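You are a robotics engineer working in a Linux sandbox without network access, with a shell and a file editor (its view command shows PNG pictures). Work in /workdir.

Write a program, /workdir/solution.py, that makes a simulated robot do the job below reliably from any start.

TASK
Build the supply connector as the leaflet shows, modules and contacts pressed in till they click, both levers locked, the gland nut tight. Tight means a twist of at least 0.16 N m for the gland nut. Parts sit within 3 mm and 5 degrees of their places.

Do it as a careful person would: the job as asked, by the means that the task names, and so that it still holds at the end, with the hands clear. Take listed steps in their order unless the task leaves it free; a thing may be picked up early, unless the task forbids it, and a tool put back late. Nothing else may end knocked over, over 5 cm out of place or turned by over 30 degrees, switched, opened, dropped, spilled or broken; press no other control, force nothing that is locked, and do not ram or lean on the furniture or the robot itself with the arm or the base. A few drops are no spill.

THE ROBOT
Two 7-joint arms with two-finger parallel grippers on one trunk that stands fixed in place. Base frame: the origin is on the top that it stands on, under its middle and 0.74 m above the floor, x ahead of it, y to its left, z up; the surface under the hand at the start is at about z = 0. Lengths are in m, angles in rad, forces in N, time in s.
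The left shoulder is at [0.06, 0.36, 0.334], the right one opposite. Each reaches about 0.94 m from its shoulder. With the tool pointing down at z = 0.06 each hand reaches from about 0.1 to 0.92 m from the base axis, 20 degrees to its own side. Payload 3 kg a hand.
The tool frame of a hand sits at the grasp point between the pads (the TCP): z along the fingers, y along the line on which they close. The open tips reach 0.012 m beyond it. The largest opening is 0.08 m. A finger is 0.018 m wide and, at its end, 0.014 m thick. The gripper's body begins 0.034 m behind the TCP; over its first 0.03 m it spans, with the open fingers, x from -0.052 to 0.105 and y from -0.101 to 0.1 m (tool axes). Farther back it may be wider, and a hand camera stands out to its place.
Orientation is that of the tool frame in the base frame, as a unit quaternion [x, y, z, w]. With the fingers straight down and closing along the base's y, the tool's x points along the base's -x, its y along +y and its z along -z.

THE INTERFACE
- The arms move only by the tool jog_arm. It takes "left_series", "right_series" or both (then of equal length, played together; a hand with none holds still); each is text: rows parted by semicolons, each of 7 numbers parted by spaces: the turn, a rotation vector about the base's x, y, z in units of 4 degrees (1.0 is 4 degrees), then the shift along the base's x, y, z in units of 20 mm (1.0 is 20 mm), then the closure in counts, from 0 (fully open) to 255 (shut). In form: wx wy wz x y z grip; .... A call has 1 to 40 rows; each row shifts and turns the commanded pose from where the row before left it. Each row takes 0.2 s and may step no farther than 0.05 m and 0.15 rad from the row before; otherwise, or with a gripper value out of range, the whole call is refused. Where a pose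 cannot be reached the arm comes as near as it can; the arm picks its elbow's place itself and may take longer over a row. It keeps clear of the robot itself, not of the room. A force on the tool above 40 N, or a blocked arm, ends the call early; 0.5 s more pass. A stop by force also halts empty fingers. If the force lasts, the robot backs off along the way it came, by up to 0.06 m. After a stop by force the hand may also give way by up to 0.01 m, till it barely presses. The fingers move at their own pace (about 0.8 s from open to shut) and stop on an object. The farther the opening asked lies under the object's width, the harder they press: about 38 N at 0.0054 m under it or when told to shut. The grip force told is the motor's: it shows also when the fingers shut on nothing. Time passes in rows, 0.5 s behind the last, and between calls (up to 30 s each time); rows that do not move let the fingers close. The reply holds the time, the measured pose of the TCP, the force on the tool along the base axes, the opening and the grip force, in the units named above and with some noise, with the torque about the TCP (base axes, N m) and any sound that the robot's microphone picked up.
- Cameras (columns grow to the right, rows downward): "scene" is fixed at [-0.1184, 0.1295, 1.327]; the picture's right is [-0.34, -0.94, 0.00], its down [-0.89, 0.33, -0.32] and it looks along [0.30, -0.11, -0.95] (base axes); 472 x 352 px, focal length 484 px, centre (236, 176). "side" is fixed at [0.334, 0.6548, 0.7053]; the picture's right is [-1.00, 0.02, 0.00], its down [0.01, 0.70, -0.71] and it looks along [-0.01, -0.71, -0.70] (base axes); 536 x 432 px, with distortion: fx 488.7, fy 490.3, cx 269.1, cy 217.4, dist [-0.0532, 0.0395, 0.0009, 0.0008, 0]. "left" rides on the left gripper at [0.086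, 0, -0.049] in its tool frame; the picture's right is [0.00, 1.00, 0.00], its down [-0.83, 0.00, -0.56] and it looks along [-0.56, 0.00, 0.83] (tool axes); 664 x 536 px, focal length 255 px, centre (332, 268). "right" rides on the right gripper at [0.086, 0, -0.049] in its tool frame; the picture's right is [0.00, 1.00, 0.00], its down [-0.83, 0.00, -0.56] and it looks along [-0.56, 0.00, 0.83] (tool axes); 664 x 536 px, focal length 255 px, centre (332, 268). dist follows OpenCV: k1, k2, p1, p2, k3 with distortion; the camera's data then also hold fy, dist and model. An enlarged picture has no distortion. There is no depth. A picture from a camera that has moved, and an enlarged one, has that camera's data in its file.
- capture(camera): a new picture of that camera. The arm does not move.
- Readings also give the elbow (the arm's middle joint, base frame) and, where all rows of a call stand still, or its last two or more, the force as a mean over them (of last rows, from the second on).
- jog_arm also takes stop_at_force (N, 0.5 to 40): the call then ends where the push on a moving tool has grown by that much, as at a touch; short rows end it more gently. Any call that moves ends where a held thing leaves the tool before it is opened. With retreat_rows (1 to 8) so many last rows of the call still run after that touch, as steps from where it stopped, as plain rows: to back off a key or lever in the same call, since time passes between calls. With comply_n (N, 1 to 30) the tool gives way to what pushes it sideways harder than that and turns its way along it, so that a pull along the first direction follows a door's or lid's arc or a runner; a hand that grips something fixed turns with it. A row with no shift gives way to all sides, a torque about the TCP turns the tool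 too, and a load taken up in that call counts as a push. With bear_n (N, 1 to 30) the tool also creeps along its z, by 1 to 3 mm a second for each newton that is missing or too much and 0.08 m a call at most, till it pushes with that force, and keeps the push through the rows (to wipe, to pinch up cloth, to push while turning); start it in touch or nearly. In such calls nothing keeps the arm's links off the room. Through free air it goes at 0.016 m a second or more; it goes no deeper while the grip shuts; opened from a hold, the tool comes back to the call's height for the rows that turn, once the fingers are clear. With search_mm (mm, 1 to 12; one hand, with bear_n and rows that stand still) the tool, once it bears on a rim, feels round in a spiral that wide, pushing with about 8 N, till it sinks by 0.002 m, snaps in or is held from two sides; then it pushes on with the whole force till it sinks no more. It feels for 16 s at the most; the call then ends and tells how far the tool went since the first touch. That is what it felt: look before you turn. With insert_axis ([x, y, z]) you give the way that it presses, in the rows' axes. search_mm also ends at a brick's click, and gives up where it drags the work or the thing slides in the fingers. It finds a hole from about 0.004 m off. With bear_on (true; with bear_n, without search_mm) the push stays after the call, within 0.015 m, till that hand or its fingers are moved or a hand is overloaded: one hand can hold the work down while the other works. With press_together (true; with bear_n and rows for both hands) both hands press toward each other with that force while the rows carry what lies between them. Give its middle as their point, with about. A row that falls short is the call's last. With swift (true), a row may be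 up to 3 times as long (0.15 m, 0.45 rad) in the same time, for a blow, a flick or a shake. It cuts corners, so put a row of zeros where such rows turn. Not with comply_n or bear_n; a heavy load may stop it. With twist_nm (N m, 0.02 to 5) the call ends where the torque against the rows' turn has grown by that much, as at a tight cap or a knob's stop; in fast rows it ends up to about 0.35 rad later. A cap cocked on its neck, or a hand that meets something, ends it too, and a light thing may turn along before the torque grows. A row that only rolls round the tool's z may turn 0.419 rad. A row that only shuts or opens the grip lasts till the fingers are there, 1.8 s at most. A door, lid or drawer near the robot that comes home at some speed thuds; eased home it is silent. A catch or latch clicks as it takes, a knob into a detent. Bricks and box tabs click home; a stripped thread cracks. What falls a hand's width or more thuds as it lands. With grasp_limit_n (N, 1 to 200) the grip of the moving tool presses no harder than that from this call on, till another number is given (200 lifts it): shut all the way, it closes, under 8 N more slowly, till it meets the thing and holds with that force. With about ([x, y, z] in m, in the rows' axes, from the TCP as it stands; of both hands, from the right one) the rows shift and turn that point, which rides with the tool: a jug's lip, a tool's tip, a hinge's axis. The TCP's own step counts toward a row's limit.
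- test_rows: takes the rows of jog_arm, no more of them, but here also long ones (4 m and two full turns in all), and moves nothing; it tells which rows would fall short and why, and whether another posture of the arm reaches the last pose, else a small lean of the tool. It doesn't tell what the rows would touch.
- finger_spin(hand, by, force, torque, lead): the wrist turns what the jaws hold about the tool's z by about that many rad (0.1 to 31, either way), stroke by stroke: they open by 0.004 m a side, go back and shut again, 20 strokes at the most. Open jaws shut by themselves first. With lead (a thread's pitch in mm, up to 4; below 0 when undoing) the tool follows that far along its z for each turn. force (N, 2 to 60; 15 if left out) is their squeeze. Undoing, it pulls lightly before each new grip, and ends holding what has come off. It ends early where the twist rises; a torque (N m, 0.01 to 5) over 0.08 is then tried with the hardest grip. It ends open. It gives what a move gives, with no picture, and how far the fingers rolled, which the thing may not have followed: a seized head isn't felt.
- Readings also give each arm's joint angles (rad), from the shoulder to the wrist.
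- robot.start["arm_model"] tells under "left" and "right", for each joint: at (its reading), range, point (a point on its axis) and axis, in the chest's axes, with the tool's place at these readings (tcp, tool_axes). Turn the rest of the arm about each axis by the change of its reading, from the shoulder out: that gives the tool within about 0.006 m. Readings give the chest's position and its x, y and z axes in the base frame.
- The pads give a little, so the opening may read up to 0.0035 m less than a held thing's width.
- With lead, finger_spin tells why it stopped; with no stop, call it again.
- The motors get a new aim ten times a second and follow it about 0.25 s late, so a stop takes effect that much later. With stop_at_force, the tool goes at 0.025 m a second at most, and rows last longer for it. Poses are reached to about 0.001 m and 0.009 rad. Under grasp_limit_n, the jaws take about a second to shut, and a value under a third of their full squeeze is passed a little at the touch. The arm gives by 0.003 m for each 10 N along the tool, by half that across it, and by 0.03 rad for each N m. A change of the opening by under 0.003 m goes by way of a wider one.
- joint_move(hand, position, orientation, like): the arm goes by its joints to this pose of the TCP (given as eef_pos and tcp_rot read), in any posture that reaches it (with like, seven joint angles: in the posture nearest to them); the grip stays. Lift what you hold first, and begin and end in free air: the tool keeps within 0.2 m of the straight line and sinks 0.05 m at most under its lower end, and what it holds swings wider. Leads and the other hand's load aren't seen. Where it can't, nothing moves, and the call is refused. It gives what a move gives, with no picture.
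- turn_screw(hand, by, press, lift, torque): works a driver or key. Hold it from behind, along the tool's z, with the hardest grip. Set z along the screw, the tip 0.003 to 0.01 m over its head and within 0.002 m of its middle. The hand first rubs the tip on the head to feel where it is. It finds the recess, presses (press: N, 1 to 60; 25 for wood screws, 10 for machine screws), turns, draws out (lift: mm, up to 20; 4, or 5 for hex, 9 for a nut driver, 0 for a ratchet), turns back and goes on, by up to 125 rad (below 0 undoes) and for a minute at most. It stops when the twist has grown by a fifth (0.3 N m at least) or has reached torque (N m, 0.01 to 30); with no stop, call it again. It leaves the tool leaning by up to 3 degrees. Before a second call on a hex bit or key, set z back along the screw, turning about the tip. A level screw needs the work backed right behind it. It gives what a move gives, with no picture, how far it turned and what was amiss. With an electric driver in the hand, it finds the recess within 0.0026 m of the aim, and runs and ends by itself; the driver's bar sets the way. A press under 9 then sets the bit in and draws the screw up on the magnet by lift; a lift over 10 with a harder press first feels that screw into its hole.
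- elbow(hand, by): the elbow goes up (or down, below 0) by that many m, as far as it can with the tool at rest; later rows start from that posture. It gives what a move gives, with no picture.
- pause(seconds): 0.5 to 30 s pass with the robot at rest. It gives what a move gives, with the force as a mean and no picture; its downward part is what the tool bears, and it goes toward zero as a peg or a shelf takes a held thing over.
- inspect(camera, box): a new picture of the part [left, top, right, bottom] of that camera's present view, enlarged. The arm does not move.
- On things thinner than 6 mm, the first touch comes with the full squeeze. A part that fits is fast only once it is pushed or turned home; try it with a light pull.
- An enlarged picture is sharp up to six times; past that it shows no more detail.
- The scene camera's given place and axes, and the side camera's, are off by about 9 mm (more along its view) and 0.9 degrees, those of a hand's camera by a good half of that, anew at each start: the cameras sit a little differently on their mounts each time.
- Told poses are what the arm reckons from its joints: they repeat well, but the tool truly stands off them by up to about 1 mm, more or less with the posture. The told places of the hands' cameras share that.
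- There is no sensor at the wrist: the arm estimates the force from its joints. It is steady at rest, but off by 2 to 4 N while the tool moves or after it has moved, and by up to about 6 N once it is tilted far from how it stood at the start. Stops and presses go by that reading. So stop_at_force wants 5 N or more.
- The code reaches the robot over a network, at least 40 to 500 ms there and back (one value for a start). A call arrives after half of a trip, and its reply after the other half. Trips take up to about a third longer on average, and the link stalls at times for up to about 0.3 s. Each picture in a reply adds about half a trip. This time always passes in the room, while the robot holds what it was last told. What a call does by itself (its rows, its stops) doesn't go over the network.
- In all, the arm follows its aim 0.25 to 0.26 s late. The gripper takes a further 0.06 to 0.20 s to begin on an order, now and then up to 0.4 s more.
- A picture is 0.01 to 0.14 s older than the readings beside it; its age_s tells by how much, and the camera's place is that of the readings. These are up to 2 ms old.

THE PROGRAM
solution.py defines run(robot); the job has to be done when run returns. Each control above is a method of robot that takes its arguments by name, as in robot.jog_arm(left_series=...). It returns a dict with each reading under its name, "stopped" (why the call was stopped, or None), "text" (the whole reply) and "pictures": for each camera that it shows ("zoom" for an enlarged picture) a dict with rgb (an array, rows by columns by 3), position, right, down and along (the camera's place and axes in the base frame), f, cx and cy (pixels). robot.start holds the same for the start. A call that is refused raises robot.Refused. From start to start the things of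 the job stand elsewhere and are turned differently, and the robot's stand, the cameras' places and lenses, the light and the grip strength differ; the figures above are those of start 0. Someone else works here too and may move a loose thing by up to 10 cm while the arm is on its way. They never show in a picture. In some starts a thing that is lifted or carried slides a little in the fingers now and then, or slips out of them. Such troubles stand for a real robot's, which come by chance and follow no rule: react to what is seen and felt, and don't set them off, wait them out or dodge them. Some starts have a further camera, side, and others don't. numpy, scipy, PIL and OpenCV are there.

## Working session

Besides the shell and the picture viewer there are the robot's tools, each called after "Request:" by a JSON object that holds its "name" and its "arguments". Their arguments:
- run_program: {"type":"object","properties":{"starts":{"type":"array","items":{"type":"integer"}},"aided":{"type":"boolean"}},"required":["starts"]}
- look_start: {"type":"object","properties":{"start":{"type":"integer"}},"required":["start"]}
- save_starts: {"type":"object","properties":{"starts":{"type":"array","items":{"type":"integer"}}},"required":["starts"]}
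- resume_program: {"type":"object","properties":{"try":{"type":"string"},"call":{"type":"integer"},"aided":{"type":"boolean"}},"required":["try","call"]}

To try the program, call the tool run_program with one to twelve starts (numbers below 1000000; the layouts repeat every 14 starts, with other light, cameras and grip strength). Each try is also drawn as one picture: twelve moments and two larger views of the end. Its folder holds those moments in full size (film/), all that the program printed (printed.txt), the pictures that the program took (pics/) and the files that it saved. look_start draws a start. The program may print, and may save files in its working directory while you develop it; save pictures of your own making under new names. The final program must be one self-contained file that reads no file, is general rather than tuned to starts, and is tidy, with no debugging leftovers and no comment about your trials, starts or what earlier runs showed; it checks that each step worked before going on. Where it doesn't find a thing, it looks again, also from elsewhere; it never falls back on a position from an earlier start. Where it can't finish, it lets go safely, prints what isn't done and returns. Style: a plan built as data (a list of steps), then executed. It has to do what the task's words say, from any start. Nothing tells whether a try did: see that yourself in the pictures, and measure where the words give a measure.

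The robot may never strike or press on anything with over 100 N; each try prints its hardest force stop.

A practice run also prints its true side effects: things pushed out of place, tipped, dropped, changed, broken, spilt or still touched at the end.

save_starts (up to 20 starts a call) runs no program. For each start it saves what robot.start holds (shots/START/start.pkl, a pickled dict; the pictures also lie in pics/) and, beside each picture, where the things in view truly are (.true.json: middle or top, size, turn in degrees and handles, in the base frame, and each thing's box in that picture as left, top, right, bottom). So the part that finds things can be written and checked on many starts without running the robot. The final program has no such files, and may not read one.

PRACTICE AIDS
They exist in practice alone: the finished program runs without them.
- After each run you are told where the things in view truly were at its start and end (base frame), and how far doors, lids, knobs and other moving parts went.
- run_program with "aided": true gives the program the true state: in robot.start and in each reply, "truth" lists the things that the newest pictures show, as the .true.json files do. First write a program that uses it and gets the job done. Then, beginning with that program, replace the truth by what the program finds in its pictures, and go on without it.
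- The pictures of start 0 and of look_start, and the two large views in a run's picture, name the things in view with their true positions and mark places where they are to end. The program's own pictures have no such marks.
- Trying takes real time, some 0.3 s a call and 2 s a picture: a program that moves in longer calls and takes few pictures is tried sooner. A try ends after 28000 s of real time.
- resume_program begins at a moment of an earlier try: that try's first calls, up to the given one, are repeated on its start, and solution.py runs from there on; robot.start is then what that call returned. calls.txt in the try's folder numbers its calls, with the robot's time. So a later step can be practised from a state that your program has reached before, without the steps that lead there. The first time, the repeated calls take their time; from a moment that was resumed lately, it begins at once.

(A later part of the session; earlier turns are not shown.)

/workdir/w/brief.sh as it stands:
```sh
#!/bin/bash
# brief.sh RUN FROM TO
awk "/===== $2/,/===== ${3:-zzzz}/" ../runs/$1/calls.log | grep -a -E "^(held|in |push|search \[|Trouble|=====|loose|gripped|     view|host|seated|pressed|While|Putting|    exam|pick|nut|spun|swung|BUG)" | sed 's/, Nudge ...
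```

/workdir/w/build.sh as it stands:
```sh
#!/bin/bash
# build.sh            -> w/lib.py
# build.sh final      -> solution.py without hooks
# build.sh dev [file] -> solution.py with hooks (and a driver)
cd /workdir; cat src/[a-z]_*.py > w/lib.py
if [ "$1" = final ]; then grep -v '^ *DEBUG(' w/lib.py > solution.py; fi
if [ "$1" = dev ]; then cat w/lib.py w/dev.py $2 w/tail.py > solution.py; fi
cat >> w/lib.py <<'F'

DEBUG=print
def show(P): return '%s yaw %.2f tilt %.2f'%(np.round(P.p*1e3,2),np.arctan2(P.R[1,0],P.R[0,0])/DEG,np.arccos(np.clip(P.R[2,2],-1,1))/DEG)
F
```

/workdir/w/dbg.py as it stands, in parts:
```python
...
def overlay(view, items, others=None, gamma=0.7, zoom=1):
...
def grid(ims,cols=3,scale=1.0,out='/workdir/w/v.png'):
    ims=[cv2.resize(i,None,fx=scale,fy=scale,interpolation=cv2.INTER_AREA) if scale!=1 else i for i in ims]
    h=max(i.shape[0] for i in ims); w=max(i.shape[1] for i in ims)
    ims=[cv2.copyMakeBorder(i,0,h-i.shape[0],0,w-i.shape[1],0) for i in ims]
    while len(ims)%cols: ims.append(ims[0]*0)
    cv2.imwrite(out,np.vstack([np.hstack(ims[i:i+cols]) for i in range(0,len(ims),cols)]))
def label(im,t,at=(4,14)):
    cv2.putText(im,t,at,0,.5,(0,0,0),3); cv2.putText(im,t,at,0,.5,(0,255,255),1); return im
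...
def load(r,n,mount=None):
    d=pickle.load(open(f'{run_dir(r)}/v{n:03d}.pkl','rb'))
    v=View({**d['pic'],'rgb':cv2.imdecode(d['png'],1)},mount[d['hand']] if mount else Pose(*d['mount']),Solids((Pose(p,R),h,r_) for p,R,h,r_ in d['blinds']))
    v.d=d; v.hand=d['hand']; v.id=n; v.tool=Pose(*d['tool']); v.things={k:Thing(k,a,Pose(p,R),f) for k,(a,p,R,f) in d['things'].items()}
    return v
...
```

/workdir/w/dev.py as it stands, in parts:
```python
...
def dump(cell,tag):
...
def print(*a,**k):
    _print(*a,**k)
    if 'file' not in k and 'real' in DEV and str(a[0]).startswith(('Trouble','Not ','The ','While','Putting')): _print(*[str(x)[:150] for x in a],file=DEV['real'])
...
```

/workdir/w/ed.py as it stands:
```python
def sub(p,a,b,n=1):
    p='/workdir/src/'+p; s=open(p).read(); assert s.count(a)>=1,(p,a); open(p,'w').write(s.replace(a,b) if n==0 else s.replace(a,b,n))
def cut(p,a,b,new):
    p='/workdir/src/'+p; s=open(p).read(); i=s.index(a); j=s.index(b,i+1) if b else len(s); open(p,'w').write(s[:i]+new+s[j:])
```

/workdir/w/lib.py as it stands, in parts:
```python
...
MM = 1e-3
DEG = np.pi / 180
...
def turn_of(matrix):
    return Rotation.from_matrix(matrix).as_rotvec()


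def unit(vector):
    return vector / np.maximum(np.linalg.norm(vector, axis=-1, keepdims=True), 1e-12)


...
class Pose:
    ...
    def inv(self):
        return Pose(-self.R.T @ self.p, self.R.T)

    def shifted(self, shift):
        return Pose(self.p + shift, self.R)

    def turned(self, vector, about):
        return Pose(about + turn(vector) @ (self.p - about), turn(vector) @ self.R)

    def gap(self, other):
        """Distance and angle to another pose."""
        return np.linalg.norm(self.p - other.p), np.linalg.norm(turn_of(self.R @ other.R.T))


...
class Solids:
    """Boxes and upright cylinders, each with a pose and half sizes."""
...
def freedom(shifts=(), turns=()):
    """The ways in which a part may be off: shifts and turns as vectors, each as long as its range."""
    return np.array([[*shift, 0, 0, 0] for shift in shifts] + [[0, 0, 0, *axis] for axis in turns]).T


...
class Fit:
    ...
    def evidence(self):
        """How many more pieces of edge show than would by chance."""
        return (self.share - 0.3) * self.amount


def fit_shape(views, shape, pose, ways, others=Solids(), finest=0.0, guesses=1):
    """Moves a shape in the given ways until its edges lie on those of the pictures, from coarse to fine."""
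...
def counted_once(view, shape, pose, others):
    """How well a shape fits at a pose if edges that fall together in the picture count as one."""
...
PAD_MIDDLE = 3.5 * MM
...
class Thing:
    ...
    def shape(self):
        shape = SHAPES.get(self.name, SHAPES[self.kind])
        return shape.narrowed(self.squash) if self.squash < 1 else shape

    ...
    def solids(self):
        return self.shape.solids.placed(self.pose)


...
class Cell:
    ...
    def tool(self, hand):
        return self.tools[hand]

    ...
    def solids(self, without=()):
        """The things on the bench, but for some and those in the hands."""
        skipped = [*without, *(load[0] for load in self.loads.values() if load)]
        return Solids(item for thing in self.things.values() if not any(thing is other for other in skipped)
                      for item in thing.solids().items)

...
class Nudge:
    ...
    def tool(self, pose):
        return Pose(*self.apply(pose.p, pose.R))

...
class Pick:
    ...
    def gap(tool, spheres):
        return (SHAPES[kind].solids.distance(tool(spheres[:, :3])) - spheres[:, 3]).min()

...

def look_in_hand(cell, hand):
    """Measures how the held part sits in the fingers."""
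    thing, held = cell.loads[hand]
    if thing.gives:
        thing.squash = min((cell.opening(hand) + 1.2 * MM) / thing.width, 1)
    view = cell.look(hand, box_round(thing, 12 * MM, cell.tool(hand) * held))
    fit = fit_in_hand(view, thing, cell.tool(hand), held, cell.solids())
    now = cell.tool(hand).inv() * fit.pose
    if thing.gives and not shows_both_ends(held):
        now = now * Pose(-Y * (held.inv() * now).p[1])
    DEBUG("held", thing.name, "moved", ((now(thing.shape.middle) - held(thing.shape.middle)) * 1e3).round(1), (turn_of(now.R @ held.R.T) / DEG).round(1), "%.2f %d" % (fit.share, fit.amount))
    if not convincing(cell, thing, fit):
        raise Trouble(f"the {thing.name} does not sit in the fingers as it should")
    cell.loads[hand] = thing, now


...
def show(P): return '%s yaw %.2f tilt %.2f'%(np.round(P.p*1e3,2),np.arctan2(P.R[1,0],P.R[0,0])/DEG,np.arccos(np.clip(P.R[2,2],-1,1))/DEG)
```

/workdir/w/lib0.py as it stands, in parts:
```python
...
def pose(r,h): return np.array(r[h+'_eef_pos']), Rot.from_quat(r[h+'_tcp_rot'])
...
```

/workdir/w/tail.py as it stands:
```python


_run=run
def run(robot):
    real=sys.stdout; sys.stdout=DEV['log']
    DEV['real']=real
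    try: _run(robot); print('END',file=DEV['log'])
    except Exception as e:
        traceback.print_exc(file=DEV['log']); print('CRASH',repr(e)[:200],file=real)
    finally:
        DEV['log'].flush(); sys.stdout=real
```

View /workdir/w/v.png

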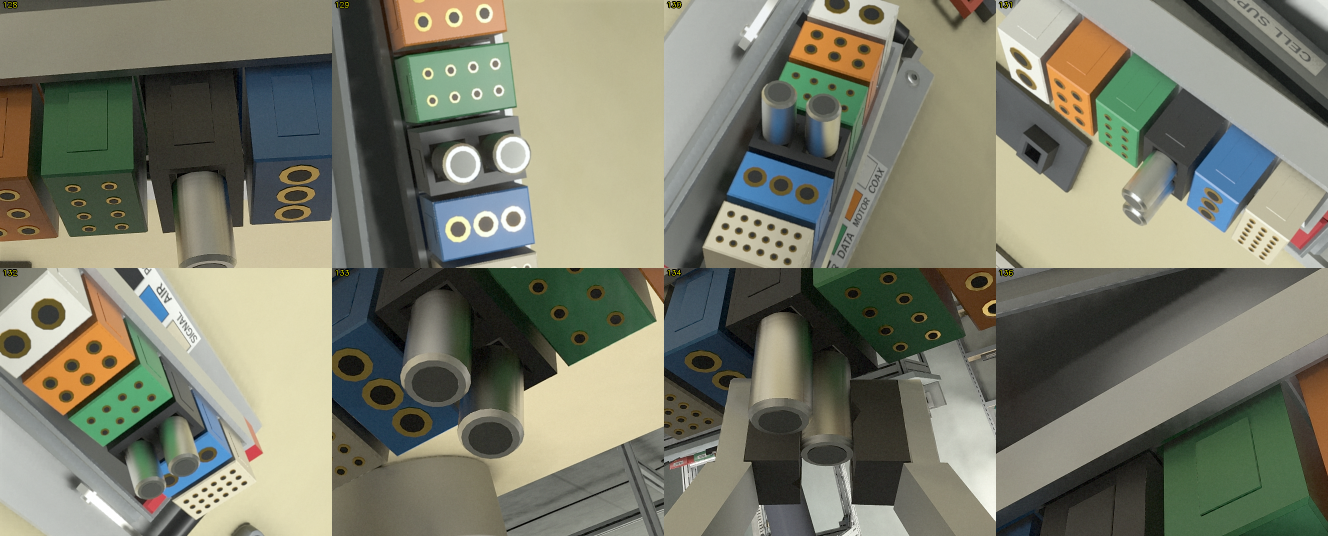

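```bash
cd /workdir/w && sed -n 330,470p ../src/i_skills.py; grep -n "clicks" ../src/f_cell.py; grep -n "def counted_once" -A16 ../src/*.py; grep -n "def evidence" -B8 -A4 ../src/d_sight.py
```

```text
    if not lift and thing.kind not in ("gasket", "nut"):
        push_home(cell, hand, home, fitting)
    return np.inf if thing.kind == "gasket" else height()


def push_home(cell, hand, home, fitting):
    """Pushes straight down with the force for a fitting, and once more harder if that has to click and doesn't."""
    for force in (fitting.force, fitting.force + 7):
        cell.jog(hand, [cell.aims[hand].shifted(Z * (home.p[2] - cell.aims[hand].p[2] - force * 0.5 * MM))], 0.009,
                 rest=2, stop_at_force=force)
        DEBUG("push", force, ((cell.tool(hand).p - home.p) * 1e3).round(1), cell.force(hand), cell.clicks)
        if cell.clicks or not fitting.clicks:
            return


def excess_height(cell, hand, thing, host, seat):
    """Looks by how much a part stands above its seat."""
    view = cell.look(hand, box_round(thing, 16 * MM))
    home, others, fits = host_in(cell, hand, view, host) * seat, cell.solids([thing]), []
    for height in np.arange(0, FITTINGS[thing.kind].mouth + 1, 5) * MM:
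        ways = freedom([X * 0.8 * MM, Y * 0.8 * MM, Z * 4 * MM], [Z * DEG])
        fits.append(fit_shape([view], thing.shape, home.shifted(Z * height), ways, others))
    fit = max(fits, key=lambda fit: fit.share - 8 * abs(fit.pose.p[2] - home.p[2]))
    DEBUG("seated", thing.name, show(fit.pose), ((fit.pose.p - home.p) * 1e3).round(1), "%.2f %d" % (fit.share, fit.amount), "clicks", cell.clicks)
    if fit.share < 0.25:
        cell.lose(thing, "is not in its seat")
    return fit.pose.p[2] - home.p[2]


def reach(cell, tools, costs, opening, without, approach=HOVER):
    """Brings the handier hand above the best of some tool poses; returns the hand and the pose's number."""
    options = []
    for hand in HANDS:
        space = cell.space(hand, without, other_at_rest=True)
        slack = space.tool_slack(np.array([tool.p for tool in tools]), np.array([tool.R for tool in tools]), opening)
        costs_here = np.where(slack > 0, costs + MM / (np.abs(slack) + MM), np.inf)
        options.append((*handiest(cell, space, tools, costs_here, approach), hand))
    _, number, q, hand = min(options, key=lambda option: option[0])
    if number is None:
        raise Trouble("no hand can get there")
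    cell.take_turn(hand)
    cell.set_fingers(hand, opening, grasp_limit_n=FULL_GRIP)
    cell.go(hand, q)
    return hand, number


def press(cell, thing, host, seat):
    """Presses a part home with the fingertips; returns the hand and by how much each press found it too high."""
    fitting, heights = FITTINGS[thing.kind], []
    for spots in fitting.pads:
        yaws = np.array([90, 270] if fitting.straddle else [90, 270, 0, 180]) * DEG
        tips = [seat * Pose(np.array(spot) * MM + Z * FINGER_TIP, pointing_down(yaw)) for spot in spots for yaw in yaws]
        costs = np.repeat(np.arange(len(spots)), len(yaws))
        hand, number = reach(cell, [host.pose * tip.shifted(Z * MM) for tip in tips], costs, fitting.straddle, [thing])
        home = look_at_host(cell, hand, host) * tips[number]
        cell.settle(hand, home.shifted(Z * (fitting.mouth + 5) * MM))
        push_home(cell, hand, home, fitting)
        heights.append(cell.tool(hand).p[2] - home.p[2])
        DEBUG("pressed", np.round(heights[-1] * 1e3, 1), cell.force(hand), cell.clicks)
        rise(cell, hand)
    return hand, np.array(heights)


def in_guide(thing, seat):
    """Whether a part stands in the mouth of its seat."""
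    for twin in twins(thing, thing.pose):
        offset = seat.inv() * twin
        if (np.hypot(*offset.p[:2]) < 3 * MM and offset.p[2] < (FITTINGS[thing.kind].mouth - 2) * MM
                and seat.gap(twin)[1] < 12 * DEG):
            return True
    return False


def off_by(thing, seat):
    """How far the point of a part that is furthest from its place in a seat is from there."""
    places = seat(thing.shape.skin)
    return min(np.linalg.norm(twin(thing.shape.skin) - places, axis=1).max() for twin in twins(thing, thing.pose))


def unjam(cell, thing, pick, host):
    """Draws a jammed module out of its pocket; if the frame comes along, both are put back."""
    take(cell, thing, pick, 0.02)
    if fit_host(cell, pick.hand, cell.look(pick.hand, box_round(host, 3 * MM)), host).share < 0.36:
        cell.jog(pick.hand, [cell.aims[pick.hand].shifted(-Z * 0.022)], 0.01, rest=2, stop_at_force=10)
        let_go(cell, pick.hand)
        raise Trouble(f"the {thing.name} is wedged in the {host.name}")
    rise(cell, pick.hand, HOVER - 0.02)


def put_in(cell, thing, host, seat):
    """Takes a loose part to its seat and lets it go there; returns the hand and by how much it felt too high."""
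    thing.seat = host.pose * seat
    goals = seat_goals(thing, thing.seat)
    for _ in range(3):
        pick = plan_pick(cell, thing, goals)
        if pick or not goals.approach:
            break
        regrip(cell, thing)
        open_levers(cell)
    if not pick:
        raise Trouble(f"no grip takes the {thing.name} to its seat")
    if thing.jammed and thing.kind == "module":
        unjam(cell, thing, pick, host)
    else:
        take(cell, thing, pick, HOVER if goals.approach else 0.02)
    require_firm_grip(cell, pick.hand)
    goal = host.pose.inv() * goals.poses[deliver(cell, pick.hand, goals)]
    cell.clicks, lift = 0, round(goal.p[2] - seat.p[2], 4)
    felt = insert(cell, pick.hand, host, goal.shifted(-Z * lift), lift)
    let_go(cell, pick.hand)
    return pick.hand, felt


def is_home(cell, hand, thing, host, seat, felt):
    """Whether a part that felt too high by so much is home: by its click, or else by sight."""
    if FITTINGS[thing.kind].clicks:
        return felt < 3 * MM if cell.clicks else -2 * MM < felt < 1.2 * MM and cell.tries > 1
    leeway = 0.25 * MM * cell.tries
    return felt < 2 * MM + leeway and excess_height(cell, hand, thing, host, seat) < 3 * MM + 2 * leeway


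def fit_part(cell, name, host_name, seat):
    """Puts a part into its seat on a host, presses it home and checks that it is."""
    if name not in cell.things:
        search(cell, cell.last_seen)
    if name not in cell.things:
        raise Trouble(f"the {name} is nowhere to be seen")
    thing, host = cell.things[name], cell.things[host_name]
    fitting, hand, felt = FITTINGS[thing.kind], None, np.inf
    open_levers(cell)
    if thing.jammed or not in_guide(thing, host.pose * seat):
        hand, felt = put_in(cell, thing, host, seat)
    thing.pose = host.pose * seat
    if not is_home(cell, hand, thing, host, seat, felt):
        hand, heights = press(cell, thing, host, seat)
        if heights.min() < -3.2 * MM and not (fitting.clicks and cell.clicks):
            cell.lose(thing, "is not in its seat")
        if heights.max() > 5 * MM:
            thing.pose = thing.pose.shifted(Z * heights.mean())
            look_closely(cell, thing)
            thing.jammed = off_by(thing, host.pose * seat) > 4 * MM
56:        self.robot, self.now, self.tools, self.clicks = robot, {}, {}, 0
73:        self.clicks += sum("snap" in line or "click" in line for line in sounds)
../src/d_sight.py:200:def counted_once(view, shape, pose, others):
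../src/d_sight.py-201-    """How well a shape fits at a pose if edges that fall together in the picture count as one."""
../src/d_sight.py-202-    marks = Marks(view, shape, pose, others, 0)
../src/d_sight.py-203-    if marks.weight.sum() < 2:
../src/d_sight.py-204-        return Fit(pose, 0.0, 0.0)
../src/d_sight.py-205-    weight = marks.weight / marks.crowding()
../src/d_sight.py-206-    return Fit(pose, Match([marks], [np.eye(6)]).support(np.zeros(6)) @ weight / weight.sum(), weight.sum())
../src/d_sight.py-207-
../src/d_sight.py-208-
../src/d_sight.py-209-def any_way(reach, angle):
../src/d_sight.py-210-    return freedom(np.eye(3) * reach, np.eye(3) * angle)
../src/d_sight.py-211-
../src/d_sight.py-212-
../src/d_sight.py-213-def fit_mount(views, poses, points):
../src/d_sight.py-214-    """How a camera sits on its hand and where a level thing stands, from where it seems to be in some views."""
../src/d_sight.py-215-    seen = [view.project(pose(points)) for view, pose in zip(views, poses)]
../src/d_sight.py-216-    spread = np.r_[4 * MM, 4 * MM, 8 * MM, [0.5 * DEG] * 3, 0.02, 0.02, 0.15 * MM, 0.1]
167-
168-
169-@dataclass
170-class Fit:
171-    pose: Pose
172-    share: float        # of the edges that should show, how much does
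173-    amount: float       # how many pieces of edge should show
174-
175:    def evidence(self):
176-        """How many more pieces of edge show than would by chance."""
177-        return (self.share - 0.3) * self.amount
178-
179-
```

```bash
cd /workdir/w && cat > t110.py <<'E'
import re,glob,numpy as np,collections
tot=collections.Counter()
for d in sorted(glob.glob('/workdir/runs/06[2-4]*')+glob.glob('/workdir/runs/071*')):
    try: L=open(d+'/calls.log',errors='ignore').read().split('\n')
    except: continue
    view=None; n=0
    for i,l in enumerate(L):
        m=re.match(r'     view (\d+)',l)
        if m: view=m[1]
        if l.startswith('gripped'): n=0
        m=re.match(r'held (.*) moved \[(.*?)\] \[(.*?)\] (\S+) (\d+)',l)
        if m:
            n+=1; s=np.array(m[2].split(),float); a=np.array(m[3].split(),float); kind=m[1].split()[-1]
            tot[kind,min(n,3)]+=1
            if n>=2 and kind in('contact',) and np.linalg.norm(s)>2.5 and '159' not in d: print(d[-12:],view,n,m[1],s,a,m[4],m[5])
print(sorted(tot.items()))
E
python t110.py; grep -a -n "heard" ../runs/071_start159/calls.log | cut -c1-60,150-400 | sed -n 7,10p
```

```text
062_start111 116 3 second contact [ 5.7  0.7 -3. ] [-0.5 -0.   0.1] 0.51 42
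062_start111 122 6 second contact [-8.2 -1.1  4.2] [-0.3  7.9  0.1] 0.39 46
062_start111 124 7 second contact [ 5.3  0.7 -5.7] [ 0.2 -0.  -0.1] 0.34 41
062_start111 126 8 second contact [-4.  -0.5  5.1] [-0.4  0.1  0.1] 0.40 46
062_start121 121 4 second contact [ 2.3 -0.1 -1.9] [ 0.4 -0.1 -0.3] 0.54 42
/063_start86 105 2 first contact [-3.4  0.2  2.3] [ 0.2  0.  -0.4] 0.54 39
[(('contact', 1), 47), (('contact', 2), 46), (('contact', 3), 63), (('frame', 1), 24), (('frame', 2), 22), (('frame', 3), 22), (('gasket', 1), 28), (('gasket', 2), 26), (('gasket', 3), 67), (('hood', 1), 25), (('hood', 2), 22), (('hood', 3), 21), (('module', 1), 148), (('module', 2), 146), (('module', 3), 152), (('nut', 1), 23), (('nut', 2), 22), (('nut', 3), 24), (('plug', 1), 20), (('plug', 2), 20), (('plug', 3), 22)]
636:337 t=636.1 jog_arm left {'left_series': 12, 'stop_at_fo-0.396, 1.115] | heard: snap
729:401 t=771.6 jog_arm right {'right_series': 4, 'bear_n': 4, 1.1] open 9.8 g 41.5  the right tool went since the first touch: [-0.002, 0.0008, -0.005] | head pan, tilt: [-0.396, 1.115] | heard: snap | stopped in row 4 (right hand): it sank and bears again, or is held from two sides; the commanded pose is now
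```

```bash
cd /workdir/w && cat > t110.py <<'E'
import re,glob,numpy as np,collections,os,pickle
out=[]
for d in sorted(glob.glob('/workdir/runs/0[4-7]*')):
    try: L=open(d+'/calls.log',errors='ignore').read().split('\n')
    except: continue
    view=None; seq=None
    for i,l in enumerate(L):
        m=re.match(r'     view (\d+)',l)
        if m: view=int(m[1])
        if l.startswith('gripped'): seq=[]; out.append((d,seq))
        m=re.match(r'held (.*contact) moved \[(.*?)\] \[(.*?)\] (\S+) (\d+)',l)
        if m and seq is not None and os.path.exists(f'{d}/v{view:03d}.pkl'):
            s=np.array(m[2].split(),float); a=np.array(m[3].split(),float); seq.append(('h',view,s,a,float(m[4])))
        m=re.match(r'(in|search|push \d+) \[(.*?)\]',l)
        if m and seq: seq.append((m[1],np.array(m[2].split(),float)))
out=[(d,s) for d,s in out if s]
print(len(out))
pickle.dump(out,open('cseq.pkl','wb'))
for d,s in out:
    big=any(e[0]=='h' and (np.linalg.norm(e[2])>2.5 or np.abs(e[3]).max()>3) for e in s); probes=sum(e[0]=='in' for e in s)
    if big or probes>1: print(d[14:],' '.join('%d:%s/%d/%.2f'%(e[1],e[2].round().astype(int),np.abs(e[3]).max(),e[4]) if e[0]=='h' else e[0][:2]+'%d'%e[1][2] for e in s)[:330].replace('  ',' '))
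E
python t110.py; grep -n "def fit_shape" -A22 ../src/d_sight.py
```

```text
103
041_start77 98:[-3 1 1]/1/0.40 99:[0 0 0]/0/0.41 101:[ 3 0 -2]/3/0.46 103:[0 0 0]/0/0.52 in5 pu-1
041_start77 109:[1 0 0]/2/0.45 110:[-1 0 0]/4/0.49 112:[0 0 0]/0/0.57 in3 pu-1
041_start80 100:[-4 0 2]/6/0.52 101:[ 5 0 -3]/8/0.49 103:[-6 0 4]/8/0.42 105:[ 1 0 -2]/10/0.46 107:[ 4 0 -1]/3/0.48 in3 pu-2
041_start82 93:[ 2 0 -1]/0/0.44 94:[0 0 0]/2/0.46 96:[-6 0 4]/8/0.43 98:[ 6 0 -4]/8/0.48 100:[0 0 0]/0/0.46 in15 se2 pu0
041_start82 103:[-3 0 2]/8/0.47 104:[0 0 0]/0/0.48 106:[ 6 0 -4]/10/0.45 108:[-2 -1 1]/0/0.37 110:[1 1 0]/0/0.53 in14 se0 pu-1
041_start83 94:[ 2 0 -2]/1/0.45 95:[0 0 0]/0/0.48 97:[0 0 0]/0/0.53 in6 pu0
048_start93 101:[-6 -1 -6]/27/0.39 102:[ 0 0 -3]/12/0.42
048_start93 112:[-6 0 3]/3/0.48 113:[0 0 0]/0/0.48
048_start93 119:[-1 0 2]/7/0.42 120:[ 3 0 -3]/3/0.57
048_start93 122:[-1 0 1]/3/0.58 123:[-2 0 1]/0/0.64 125:[0 0 0]/0/0.54 in16 se14 127:[ 0 0 -2]/6/0.51 129:[0 0 0]/1/0.50 in16 se14 131:[ 1 0 -2]/5/0.65
048_start93 133:[-1 0 0]/0/0.63 134:[-2 0 1]/3/0.63 136:[0 0 0]/0/0.58 138:[0 0 0]/0/0.57 in15 se4 pu-1
049_start93 101:[-8 -1 -7]/0/0.44 102:[0 0 0]/0/0.33
053_start100 106:[1 0 0]/0/0.53 107:[0 0 0]/0/0.38 109:[-3 -1 2]/1/0.38 111:[ 2 0 -1]/0/0.39 113:[0 0 0]/0/0.41 in14 in4 pu-3
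062_start111 113:[0 0 0]/0/0.55 114:[0 0 0]/0/0.56 116:[ 6 1 -3]/0/0.51 118:[ 2 0 -1]/0/0.43 120:[1 0 0]/0/0.44 in20 in20 in19 in20 in16 in19 se9 122:[-8 -1 4]/7/0.39 124:[ 5 1 -6]/0/0.34 126:[-4 0 5]/0/0.40 128:[0 0 0]/0/0.48 in5 pu0
062_start119 113:[ 2 0 -2]/0/0.63 114:[0 0 0]/0/0.64
062_start121 101:[ -3 -1 -10]/0/0.43 102:[0 0 0]/0/0.37
062_start121 116:[-3 0 1]/0/0.52 117:[-2 0 1]/0/0.49 119:[ 1 0 -1]/0/0.49 121:[ 2 0 -2]/0/0.54 123:[0 0 0]/0/0.53 in3 pu0
063_start126 102:[0 1 0]/0/0.57 103:[0 0 0]/0/0.48 105:[0 0 0]/0/0.41 in15 in16 in5 pu-3
063_start86 104:[ 1 0 -2]/0/0.38 105:[-3 0 2]/0/0.54 107:[0 0 0]/0/0.54 in6 pu-1
068_start143 103:[ 2 0 -1]/0/0.77 104:[-2 0 -3]/0/0.46
068_start148 109:[ 3 0 -1]/0/0.39 110:[-4 1 3]/0/0.45 112:[0 0 0]/0/0.51 in2 pu-1
071_start157 93:[ 2 0 -3]/0/0.54 94:[0 0 0]/0/0.53 96:[0 0 0]/0/0.56 in6 pu0
071_start159 113:[ 0 -1 0]/0/0.48 114:[ 1 1 -1]/0/0.36 116:[-3 0 3]/0/0.36 118:[ -3 -1 -10]/0/0.41 in14 in14 in15 in13 in15 in14 se9 120:[ 8 0 -2]/4/0.53 122:[-3 0 -1]/0/0.43 124:[ 5 -1 13]/12/0.60 126:[ 4 0 -2]/0/0.51 in9 in9 in8 in9 in9 in9 se7 pu6 pu6
071_start159 134:[ 2 0 -1]/0/0.33 135:[-1 0 0]/0/0.40 137:[0 0 0]/0/0.39 in10 in10 in10 in10 in10 in10 se9 139:[ 2 0 -1]/0/0.37 141:[-2 0 1]/0/0.37 in10 in10 in10 in10 in10 in10 se9 143:[ 1 -1 -1]/6/0.35
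180:def fit_shape(views, shape, pose, ways, others=Solids(), finest=0.0, guesses=1):
181-    """Moves a shape in the given ways until its edges lie on those of the pictures, from coarse to fine."""
182-    reach = 1.2 * np.linalg.norm(np.r_[ways[:3], ways[3:] * shape.radius], axis=0).max()
183-    marks = [Marks(view, shape, pose, others, reach) for view in views]
184-    if sum(m.weight.sum() for m in marks) < 2:
185-        return Fit(pose, 0.0, 0.0)
186-    match = Match(marks, [ways] * len(marks))
187-    coarseness = max(m.coarseness for m in marks)
188-    if guesses:
189-        fits = [fit_shape(views, shape, moved(pose, shape, ways @ values), ways / 3, others, finest,
190-                          int(coarseness > 3))
191-                for values in match.best(guesses)]
192-        return max(fits, key=lambda fit: fit.share)
193-    values = match.refine(np.zeros(ways.shape[1]))
194-    pose = moved(pose, shape, ways @ values)
195-    if coarseness > 1 and reach > finest:
196-        return fit_shape(views, shape, pose, ways / 3, others, finest, 0)
197-    return Fit(pose, match.support(values) @ match.weight / match.weight.sum(), match.weight.sum())
198-
199-
200-def counted_once(view, shape, pose, others):
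201-    """How well a shape fits at a pose if edges that fall together in the picture count as one."""
202-    marks = Marks(view, shape, pose, others, 0)
```

```bash
cd /workdir/w && ./build.sh && cat > t111.py <<'E'
from dbg import *
import lib,sys
seqs=pickle.load(open('cseq.pkl','rb'))
def variant(sd,sa,factor,lead):
  def fit_in_hand(view, thing, tool, held, others):
    believed = tool * held
    sight=unit(believed(thing.shape.middle)-view.pose.p); sight=unit(sight-tool.R[:,1]*(sight@tool.R[:,1]))
    def fitted(shift, angle, pitch, depth):
        start = believed.turned(tool.R[:, 1] * angle * DEG, tool(Z * PAD_MIDDLE)).shifted(shift * MM)
        if depth is None: sh=[tool.R[:,0]*sd*MM,tool.R[:,1]*MM,believed.R[:,2]*sa*MM]
        else: sh=tool.R.T * np.array([[5], [1], [5]]) * MM
        ways = freedom(sh, [tool.R[:, 1] * pitch * DEG])
        fit = fit_shape([view], thing.shape, start, ways, others, guesses=2)
        ways = freedom(np.eye(3) * (0.7 if depth else 0.4) * MM, tool.R.T * np.array([[0.7], [min(pitch, 0.7)], [0.7]]) * DEG)
        fit = fit_shape([view], thing.shape, fit.pose, ways, others, guesses=0)
        return counted_once(view, thing.shape, fit.pose, others)
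    fit = fitted(0 * Z, 0, 0.2, None)
    if factor is None: return fit
    slides = [(believed.R[:, 2] * along, 0, 0.2,None) for along in (-8, 8)]
    slides += [(-Z * drop, swing, 7,1) for drop in (0, 9) for swing in (-26, -13, 0, 13, 26)]
    slid = max((fitted(*slide) for slide in slides), key=Fit.evidence)
    return slid if slid.evidence() > factor * fit.evidence() + lead else fit
  return fit_in_hand
V={'old':lib.fit_in_hand,'none':None,'a':variant(.5,2,None,0),'b':variant(1,2,None,0),'c':variant(1,1,None,0),'d':variant(.5,2,1.5,5)}
err={k:[] for k in V}
part=int(sys.argv[1])
for d,s in seqs[part::2]:
    if d[14:17]<'052' or not s[-1][0].startswith('push') and '159' not in d: continue
    hs=[e for e in s if e[0]=='h']; 
    if '159' in d:
        if hs[0][1]!=113 and hs[0][1]!=105: continue
        if hs[0][1]==113: hs=hs[:4]; s=hs+[('push',np.array([-2.4,1.1,9.5]))]
    vs=[load(d,e[1]) for e in hs]
    name,p,R=vs[-1].d['load']; th=vs[-1].things[name]
    off=[e for e in s if e[0].startswith('push')][0][1]*MM
    true=Pose(p,R)(th.shape.middle)+hs[-1][2]*MM-vs[-1].tool.R.T@off
    line=d[14:]+' %d'%hs[0][1]
    for k,f in V.items():
        held=Pose(*vs[0].d['load'][1:]); low=1
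        for v in vs:
            if f is None: break
            others=sum((t.solids() for n,t in v.things.items() if n!=name),Solids())
            fit=f(v,th,v.tool,held,others); held=v.tool.inv()*fit.pose; low=min(low,fit.share)
        e=vs[-1].tool.R@(held(th.shape.middle)-true)*1e3; err[k].append(e)
        line+=' |%s %4.1f %4.1f %4.1f %.2f'%(k,*e,low)
    print(line,flush=True)
for k in V: e=np.array(err[k]); print(k,'rms',np.sqrt((e[:,:2]**2).mean(0)).round(2),'max',np.abs(e[:,:2]).max(0).round(1),'z',e[:,2].mean().round(1),e[:,2].std().round(1))
E
(python t111.py 0 > o1.txt & python t111.py 1 > o2.txt; wait); tail -n 6 o1.txt o2.txt; cat o1.txt o2.txt | grep -E "159|_start111|_start121|126|_start86|157"
```

```text
==> o1.txt <==
old rms [0.79 1.3 ] max [2.2 2.2] z -1.7 1.0
none rms [0.95 1.49] max [2.  3.9] z -2.4 1.1
a rms [0.64 1.33] max [1.2 2.2] z -1.6 1.0
b rms [0.72 1.32] max [1.6 2.1] z -1.6 1.1
c rms [0.72 1.35] max [1.3 2.2] z -1.6 1.0
d rms [0.64 1.33] max [1.2 2.2] z -1.6 1.0

==> o2.txt <==
old rms [0.74 0.88] max [2.4 1.8] z -1.2 3.0
none rms [0.99 1.05] max [3.  2.8] z -2.1 2.4
a rms [0.65 0.84] max [1.6 1.7] z -1.4 2.5
b rms [0.6  0.85] max [1.4 1.8] z -1.3 2.3
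c rms [0.79 0.84] max [2.2 1.8] z -1.4 2.3
d rms [0.65 0.84] max [1.6 1.7] z -1.4 2.5
062_start111 107 |old  0.5 -1.4 -2.6 0.45 |none -0.3 -1.7 -2.5 1.00 |a  0.4 -1.5 -2.5 0.44 |b  0.5 -1.4 -2.7 0.44 |c  0.4 -1.4 -2.6 0.44 |d  0.4 -1.5 -2.5 0.44
063_start126 96 |old -0.4 -0.2 -2.6 0.43 |none  0.8 -0.8 -3.2 1.00 |a -0.3 -0.2 -2.7 0.43 |b -0.4 -0.2 -2.6 0.43 |c -0.4 -0.2 -2.6 0.43 |d -0.3 -0.2 -2.7 0.43
063_start86 111 |old  0.5 -1.6 -1.6 0.47 |none -0.6 -0.7 -2.8 1.00 |a  0.6 -1.7 -1.5 0.47 |b  0.6 -1.7 -1.5 0.47 |c  0.7 -1.7 -1.5 0.47 |d  0.6 -1.7 -1.5 0.47
071_start157 93 |old  0.4 -2.0 -0.9 0.53 |none  1.8 -1.1 -4.4 1.00 |a  0.4 -2.0 -0.9 0.50 |b  0.3 -2.0 -0.9 0.53 |c  0.3 -2.0 -0.8 0.53 |d  0.4 -2.0 -0.9 0.50
062_start111 113 |old -0.4 -0.2 -0.2 0.35 |none  0.4 -0.4 -1.0 1.00 |a  0.0 -0.3  1.0 0.33 |b -0.2 -0.2  1.1 0.33 |c -0.0 -0.2  1.1 0.33 |d  0.0 -0.3  1.0 0.33
062_start121 95 |old  1.4 -0.7 -0.5 0.54 |none  2.1 -1.3 -1.4 1.00 |a  1.4 -0.7 -0.5 0.54 |b  1.4 -0.7 -0.4 0.54 |c  1.4 -0.7 -0.4 0.54 |d  1.4 -0.7 -0.5 0.54
062_start121 116 |old -0.4  0.5 -0.3 0.49 |none -0.6  0.3 -1.5 1.00 |a -0.5  0.5 -0.3 0.44 |b -0.4  0.5 -0.3 0.44 |c -0.5  0.6 -0.3 0.44 |d -0.5  0.5 -0.3 0.44
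063_start126 102 |old -1.3  0.2 -3.5 0.41 |none -1.3 -0.4 -3.1 1.00 |a -1.4  0.2 -3.4 0.40 |b -1.4  0.2 -3.4 0.40 |c -1.3  0.2 -3.5 0.41 |d -1.4  0.2 -3.4 0.40
063_start86 104 |old  1.3 -1.8 -1.0 0.38 |none  0.0 -1.3 -2.3 1.00 |a  1.2 -1.7 -1.1 0.46 |b  1.3 -1.8 -1.0 0.47 |c  1.3 -1.8 -1.0 0.46 |d  1.2 -1.7 -1.1 0.46
071_start157 100 |old  0.4 -0.2 -1.8 0.50 |none  1.6  0.7 -3.0 1.00 |a  0.4 -0.2 -1.8 0.50 |b  0.3 -0.2 -1.8 0.51 |c  0.3 -0.2 -1.7 0.51 |d  0.4 -0.2 -1.8 0.50
071_start159 113 |old -2.4  1.1  9.5 0.36 |none -0.1  0.0  0.6 1.00 |a  0.5 -1.0  1.2 0.32 |b  0.3 -1.0  1.1 0.33 |c -2.0  1.0 -1.0 0.33 |d  0.5 -1.0  1.2 0.32
```

```bash
cd /workdir/w && python - <<'E'
from ed import *
cut('i_skills.py','def fit_in_hand','def look_in_hand','''def fit_in_hand(view, thing, tool, held, others):
    """Where a view shows a held part, which may have slid and swung about the line on which the fingers close."""
    believed, loosely = tool * held, tool.R.T * np.array([[5], [1], [5]]) * MM

    def fitted(shift, angle, pitch, shifts=loosely):
        start = believed.turned(tool.R[:, 1] * angle * DEG, tool(Z * PAD_MIDDLE)).shifted(shift * MM)
        ways = freedom(shifts, [tool.R[:, 1] * pitch * DEG])
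        fit = fit_shape([view], thing.shape, start, ways, others, guesses=2)
        shifts = np.eye(3) * (0.7 if shifts is loosely else 0.4) * MM
        ways = freedom(shifts, tool.R.T * np.array([[0.7], [min(pitch, 0.7)], [0.7]]) * DEG)
        fit = fit_shape([view], thing.shape, fit.pose, ways, others, guesses=0)
        return counted_once(view, thing.shape, fit.pose, others)

    if thing.kind == "contact":     # its pitch and its distance hardly show: they count as unchanged unless that fits badly
        closely = believed.R.T * np.array([[0.7], [0.7], [2]]) * MM
        fit = fitted(0 * Z, 0, 0.2, closely)
        slides = [(believed.R[:, 2] * along, 0, 0.2, closely) for along in (-8, 8)]
    else:
        fit = fitted(0 * Z, 0, 7)
        slides = [(tool.R[:, 0] * along, 0, 7) for along in (-8, 8)]
    if thing.kind != "gasket" and fit.pose.gap(believed)[1] > 4 * DEG:      # nor does the pitch of a part seen face on
        steady = fitted(0 * Z, 0, 0.2)
        fit = steady if steady.share > fit.share - 0.13 else fit
    slides += [(-Z * drop, swing, 7) for drop in (0, 9) for swing in (-26, -13, 0, 13, 26)]
    slid = max((fitted(*slide) for slide in slides), key=Fit.evidence)
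    shift, angle = fit.pose.gap(believed)
    factor, lead = (1.5, 5) if shift < 4 * MM and angle < 4 * DEG else (1.15, 2)
    return slid if slid.evidence() > factor * fit.evidence() + lead else fit


''')
E
cp lib.py libold.py; ./build.sh; sed -i "s/^V=.*/import libold\nV={'new':lib.fit_in_hand,'d':variant(.5,2,1.5,5)}/" t111.py
(python t111.py 0 > o1.txt & python t111.py 1 > o2.txt; wait); tail -n 2 o1.txt o2.txt; cat o1.txt o2.txt | grep -E "159|_start111"
cat > t112.py <<'E'
from dbg import *
import lib
for d,ns in (('062_start121',[101,102]),('049_start93',[101,102]),('068_start143',[103,104]),('068_start148',[109,110]),('062_start119',[113,114]),('048_start93',[101,102]),('048_start93',[112,113]),('048_start93',[119,120])):
    vs=[load(d,n) for n in ns]; name=vs[0].d['load'][0]; th=vs[0].things[name]; held=Pose(*vs[0].d['load'][1:])
    for v in vs:
        others=sum((t.solids() for n,t in v.things.items() if n!=name),Solids())
        fit=lib.fit_in_hand(v,th,v.tool,held,others); now=v.tool.inv()*fit.pose
        print(d,v.id,((now(th.shape.middle)-held(th.shape.middle))*1e3).round(1),(turn_of(now.R@held.R.T)/DEG).round(0),'%.2f %d'%(fit.share,fit.amount)); held=now
E
python t112.py
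```

```text
==> o1.txt <==
new rms [0.69 1.32] max [1.4 2.1] z -1.6 1.0
d rms [0.64 1.33] max [1.2 2.2] z -1.6 1.0

==> o2.txt <==
new rms [0.62 0.86] max [1.4 1.8] z -1.4 2.4
d rms [0.65 0.84] max [1.6 1.7] z -1.4 2.5
062_start111 107 |new  0.5 -1.4 -2.6 0.44 |d  0.4 -1.5 -2.5 0.44
062_start111 113 |new -0.0 -0.2  1.1 0.33 |d  0.0 -0.3  1.0 0.33
071_start159 113 |new -0.9  1.0 -0.5 0.34 |d  0.5 -1.0  1.2 0.32
062_start121 101 [-16.   -1.    4.1] [ -0. -19.   0.] 0.36 40
062_start121 102 [0.2 0.  1.6] [-0.  0.  0.] 0.33 42
049_start93 101 [-18.2  -0.5   3.9] [  0. -15.  -0.] 0.43 48
049_start93 102 [0.5 0.  1.7] [-0. -0.  0.] 0.41 50
068_start143 103 [ 1.2 -0.4 -1. ] [-1. -0.  0.] 0.78 44
068_start143 104 [-1.4  0.2  0.3] [0. 0. 0.] 0.52 44
068_start148 109 [-0.2 -0.1  0.7] [-1. -0.  1.] 0.43 40
068_start148 110 [-0.   0.7  0.3] [-0.  0.  0.] 0.38 37
062_start119 113 [ 1.5  0.  -1.9] [-0.  1. -0.] 0.63 46
062_start119 114 [ 0.2  0.1 -0.1] [ 0.  0. -0.] 0.67 46
048_start93 101 [-17.6  -0.6   3.5] [  0. -15.  -0.] 0.38 49
048_start93 102 [-0.1  0.   1. ] [-0.  0.  0.] 0.34 48
048_start93 112 [ 0.6  0.4 -0.4] [ 0.  0. -0.] 0.65 43
048_start93 113 [ 0.2  0.  -0.1] [ 0.  0. -0.] 0.65 46
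048_start93 119 [-0.1  0.5  0.7] [-0.  0. -0.] 0.43 40
048_start93 120 [ 1.   0.1 -0.6] [-0.  0.  0.] 0.62 36
```

```bash
cd /workdir/w && cat > t113.py <<'E'
from dbg import *
import lib,libold
ims=[]
for d,n in (('062_start121',101),('049_start93',101),('048_start93',101)):
    v=load(d,n); name=v.d['load'][0]; th=v.things[name]; held=Pose(*v.d['load'][1:])
    others=sum((t.solids() for k,t in v.things.items() if k!=name),Solids())
    fit=lib.fit_in_hand(v,th,v.tool,held,others)
    v2=load(d,n+1); old=Pose(*v2.d['load'][1:])
    print(show(held),show(v.tool))
    for t,p in (('before',v.tool*held),('logged',v.tool*old),('new',fit.pose)): ims.append(label(overlay(v,[(th.shape,p)],others),d+t))
grid(ims,3,.62)
E
python t113.py; ./brief.sh 062_start121 "the first contact in the black module 0" "the second contact" | cut -c1-120 | head -30
```

```text
[14.13  0.39 29.07] yaw -90.18 tilt 134.98 [ 187.55 -291.69   73.07] yaw 163.77 tilt 134.89
[14.26  0.23 28.7 ] yaw -90.12 tilt 134.99 [ 183.6  -293.75   71.79] yaw 163.90 tilt 134.94
[14.27  0.39 28.93] yaw -90.14 tilt 135.14 [ 183.78 -292.95   72.24] yaw 164.06 tilt 134.83
===== the first contact in the black module 0 step 12 cpu 112 rss 548
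pick first contact ('left', '[ 0.   -0.91 31.38] yaw 90.00 tilt 165.00', 27, (2.6)
94 loose first contact [ 147.84 -180.46    0.63] yaw 99.06 tilt 0.00 moved [0.2 0.2 0.6] 0.67 51
gripped 9.7 [0.6645 0.9164 0.3847]
95 held first contact moved [ 0.1  0.8 -0.7] [ 0.5 -0.2  0.1] 0.56 52
96 held first contact moved [ 0. -0.  0.] [ 0.  -0.1 -0. ] 0.52 52
97 host black module [253.92 -20.03  43.05] yaw -0.59 tilt 0.00 moved [-0.5 -0.4  0.1] 0.84 100
98 held first contact moved [ 0.2  0.1 -0.1] [-0.2 -0.  -0.1] 0.60 55
99 host black module [253.64 -19.98  43.01] yaw -0.52 tilt 0.00 moved [-0.8 -0.3  0. ] 0.80 93
in [ 0.3 -0.5  5.1] [-0.4  0.1 -2.6] lift -0.0
push 25 [ 1.4 -0.7 -0.5] [1.3 0.8 0.4] 1
===== the second contact in the black module 0 step 13 cpu 126 rss 548
```

View /workdir/w/v.png

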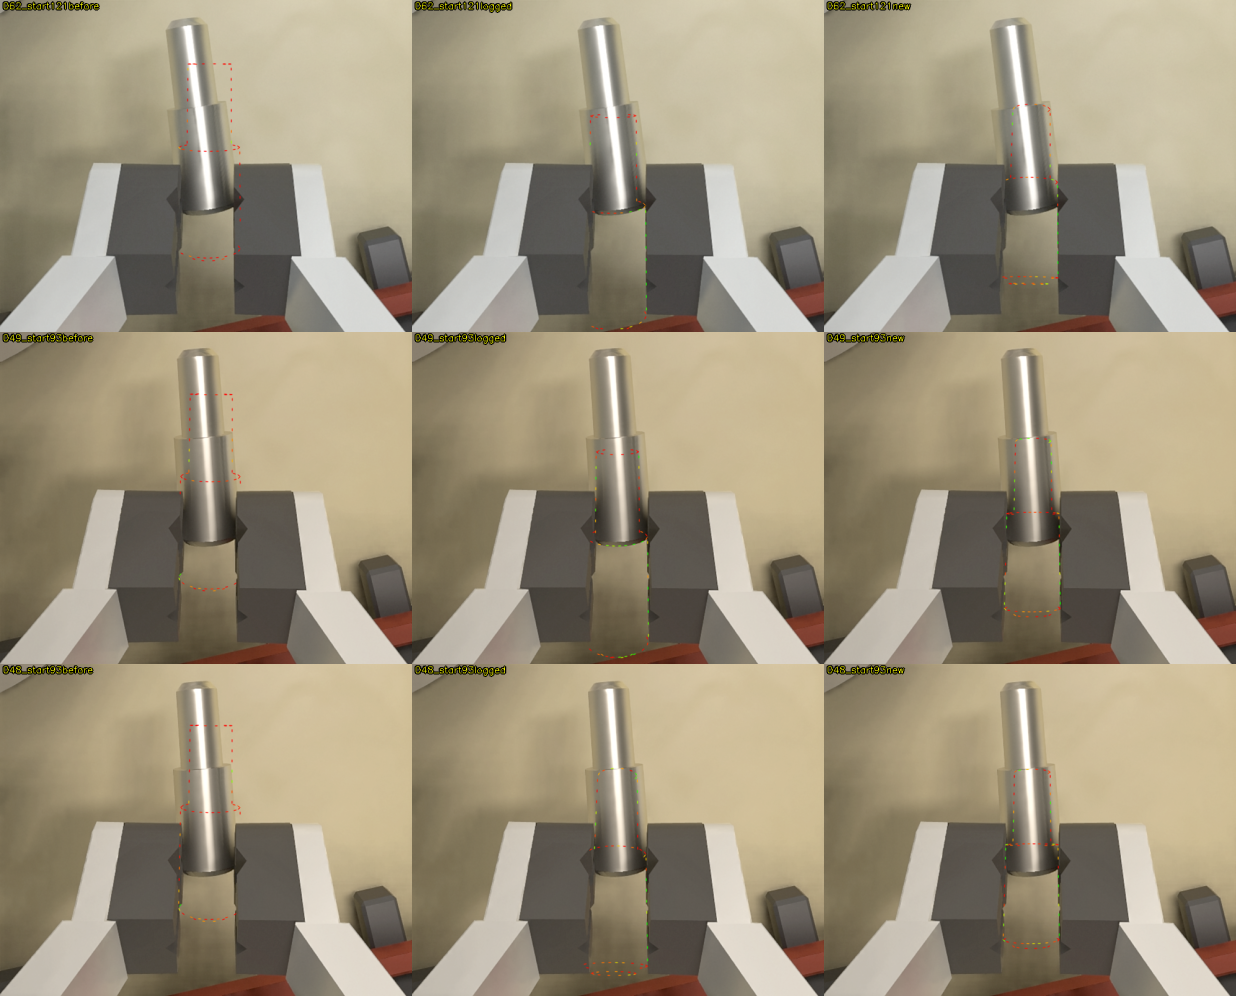

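```bash
cd /workdir/w && ./brief.sh 062_start121 "the second contact in the black module 0" "the gasket" | cut -c1-130 | head -40; grep -n "def finger_solids" -A16 ../src/*.py; grep -n "blinds" ../src/*.py | cut -c1-170; grep -n "def contact_grasps" -A25 ../src/h_grasps.py
```

```text
===== the second contact in the black module 0 step 13 cpu 126 rss 548
pick second contact None
pick second contact None
pick second contact None
pick second contact None
pick second contact None
pick second contact None
pick second contact None
pick second contact None
pick second contact None
pick second contact None
pick second contact None
pick second contact None
pick second contact None
pick second contact None
pick second contact None
pick second contact None
pick second contact None
pick second contact None
pick second contact None
pick second contact None
pick second contact ('right', '[  0.   -10.47  30.47] yaw -90.00 tilt 135.00', 79, (10.1)
100 loose second contact [ 147.47 -318.58    6.62] yaw -88.89 tilt 90.00 moved [0.  0.6 1.1] 0.55 53
gripped 9.2 [-0.0549 -0.4155  0.1023]
101 held second contact moved [-3.  -1.2 -9.7] [ 0.2  0.  -0.2] 0.43 37
pick second contact ('right', '[ 0.   10.25 30.68] yaw 90.00 tilt 140.00', 27, (9.6)
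pick second contact ('right', '[ 0.   10.25 34.68] yaw 90.00 tilt 140.00', 27, (9.6)
pick second contact ('right', '[  0.   -10.68  30.25] yaw -90.00 tilt 130.00', 27, (10.0)
pick second contact ('right', '[  0.   -10.47  30.47] yaw -90.00 tilt 135.00', 27, (10.0)
102 held second contact moved [-0.  -0.  -0.2] [ 0.1  0.  -0.1] 0.37 43
106     examined 4 level [ 354.23 -467.22    5.65] yaw -37.76 tilt 90.00 0.34 askew [ 354.27 -467.21    5.71] yaw -83.29 tilt 90.2
Trouble with the second contact in the black module: the second contact is not where it was
===== the second contact in the black module 1 step 13 cpu 157 rss 548
114     examined 4 level [ 305.39 -473.5     5.55] yaw 96.86 tilt 90.00 0.54 askew [ 305.41 -473.51    5.49] yaw 96.87 tilt 89.85 
pick second contact ('right', '[ 0.   10.25 30.68] yaw 90.00 tilt 140.00', 27, (9.6)
115 loose second contact [ 305.37 -473.17    5.06] yaw 96.92 tilt 90.00 moved [-0.   0.3 -0.5] 0.50 54
gripped 9.6 [-0.4238  0.2701  0.8903]
116 held second contact moved [-2.6  0.1  0.8] [-0.6 -0.   0.5] 0.52 45
117 held second contact moved [-1.5 -0.   0.8] [-0.3 -0.1  0.2] 0.49 44
118 host black module [256.34 -20.47  42.98] yaw -0.99 tilt 0.00 moved [ 1.9 -0.8 -0. ] 0.60 73
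../src/f_cell.py:43:def finger_solids(opening):
../src/f_cell.py-44-    half = opening / 2 / MM
../src/f_cell.py-45-    solids = block(21, 101, (-130, -34))
../src/f_cell.py-46-    for side in (-1, 1):
../src/f_cell.py-47-        solids += block(9.5, sorted((side * (half + 0.3), side * (half + 15.5))), (-8, 13))
../src/f_cell.py-48-        solids += block(11, sorted((side * (half + 4), side * (half + 26))), (-34, -6))
../src/f_cell.py-49-    return solids
../src/f_cell.py-50-
../src/f_cell.py-51-
../src/f_cell.py-52-class Cell:
../src/f_cell.py-53-    """The robot, what it has last been told, and what is known of the things around it."""
../src/f_cell.py-54-
../src/f_cell.py-55-    def __init__(self, robot):
../src/f_cell.py-56-        self.robot, self.now, self.tools, self.clicks = robot, {}, {}, 0
../src/f_cell.py-57-        self.note(robot.start)
../src/f_cell.py-58-        self.things = {}
../src/f_cell.py-59-        self.last_seen = None       # where the part that was lost last has been
../src/d_sight.py:8:    def __init__(self, picture, mount=None, blinds=None):
../src/d_sight.py:15:        self.blinds = blinds or Solids()
../src/d_sight.py:75:        screens = shape.solids.placed(pose) + (others + view.blinds).near_line(view.pose.p, middle, shape.radius)
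../src/f_cell.py:241:    def blinds(self, hand):
../src/f_cell.py:243:        blinds = finger_solids(self.opening(hand)).placed(self.tool(hand)) + FEET + STAND
../src/f_cell.py:246:            blinds += Solids((Pose(centre), np.full(3, radius), True)
../src/f_cell.py:248:        return blinds
../src/f_cell.py:254:        return View({**self.robot.start["pictures"][hand], **place}, self.mounts[hand], self.blinds(hand))
../src/f_cell.py:267:        view = View(picture, self.mounts[hand], lens.blinds)
../src/g_find.py:30:    keep[keep] = ~view.blinds.hide(ends, view.pose.p)[tile_of.ravel()]
../src/g_find.py:50:            seen[seen] = ~view.blinds.hide(places[seen], view.pose.p)
../src/g_find.py:179:        screens = (solids + view.blinds).near_line(view.pose.p, middle, np.linalg.norm(points - middle, axis=1).max())
```

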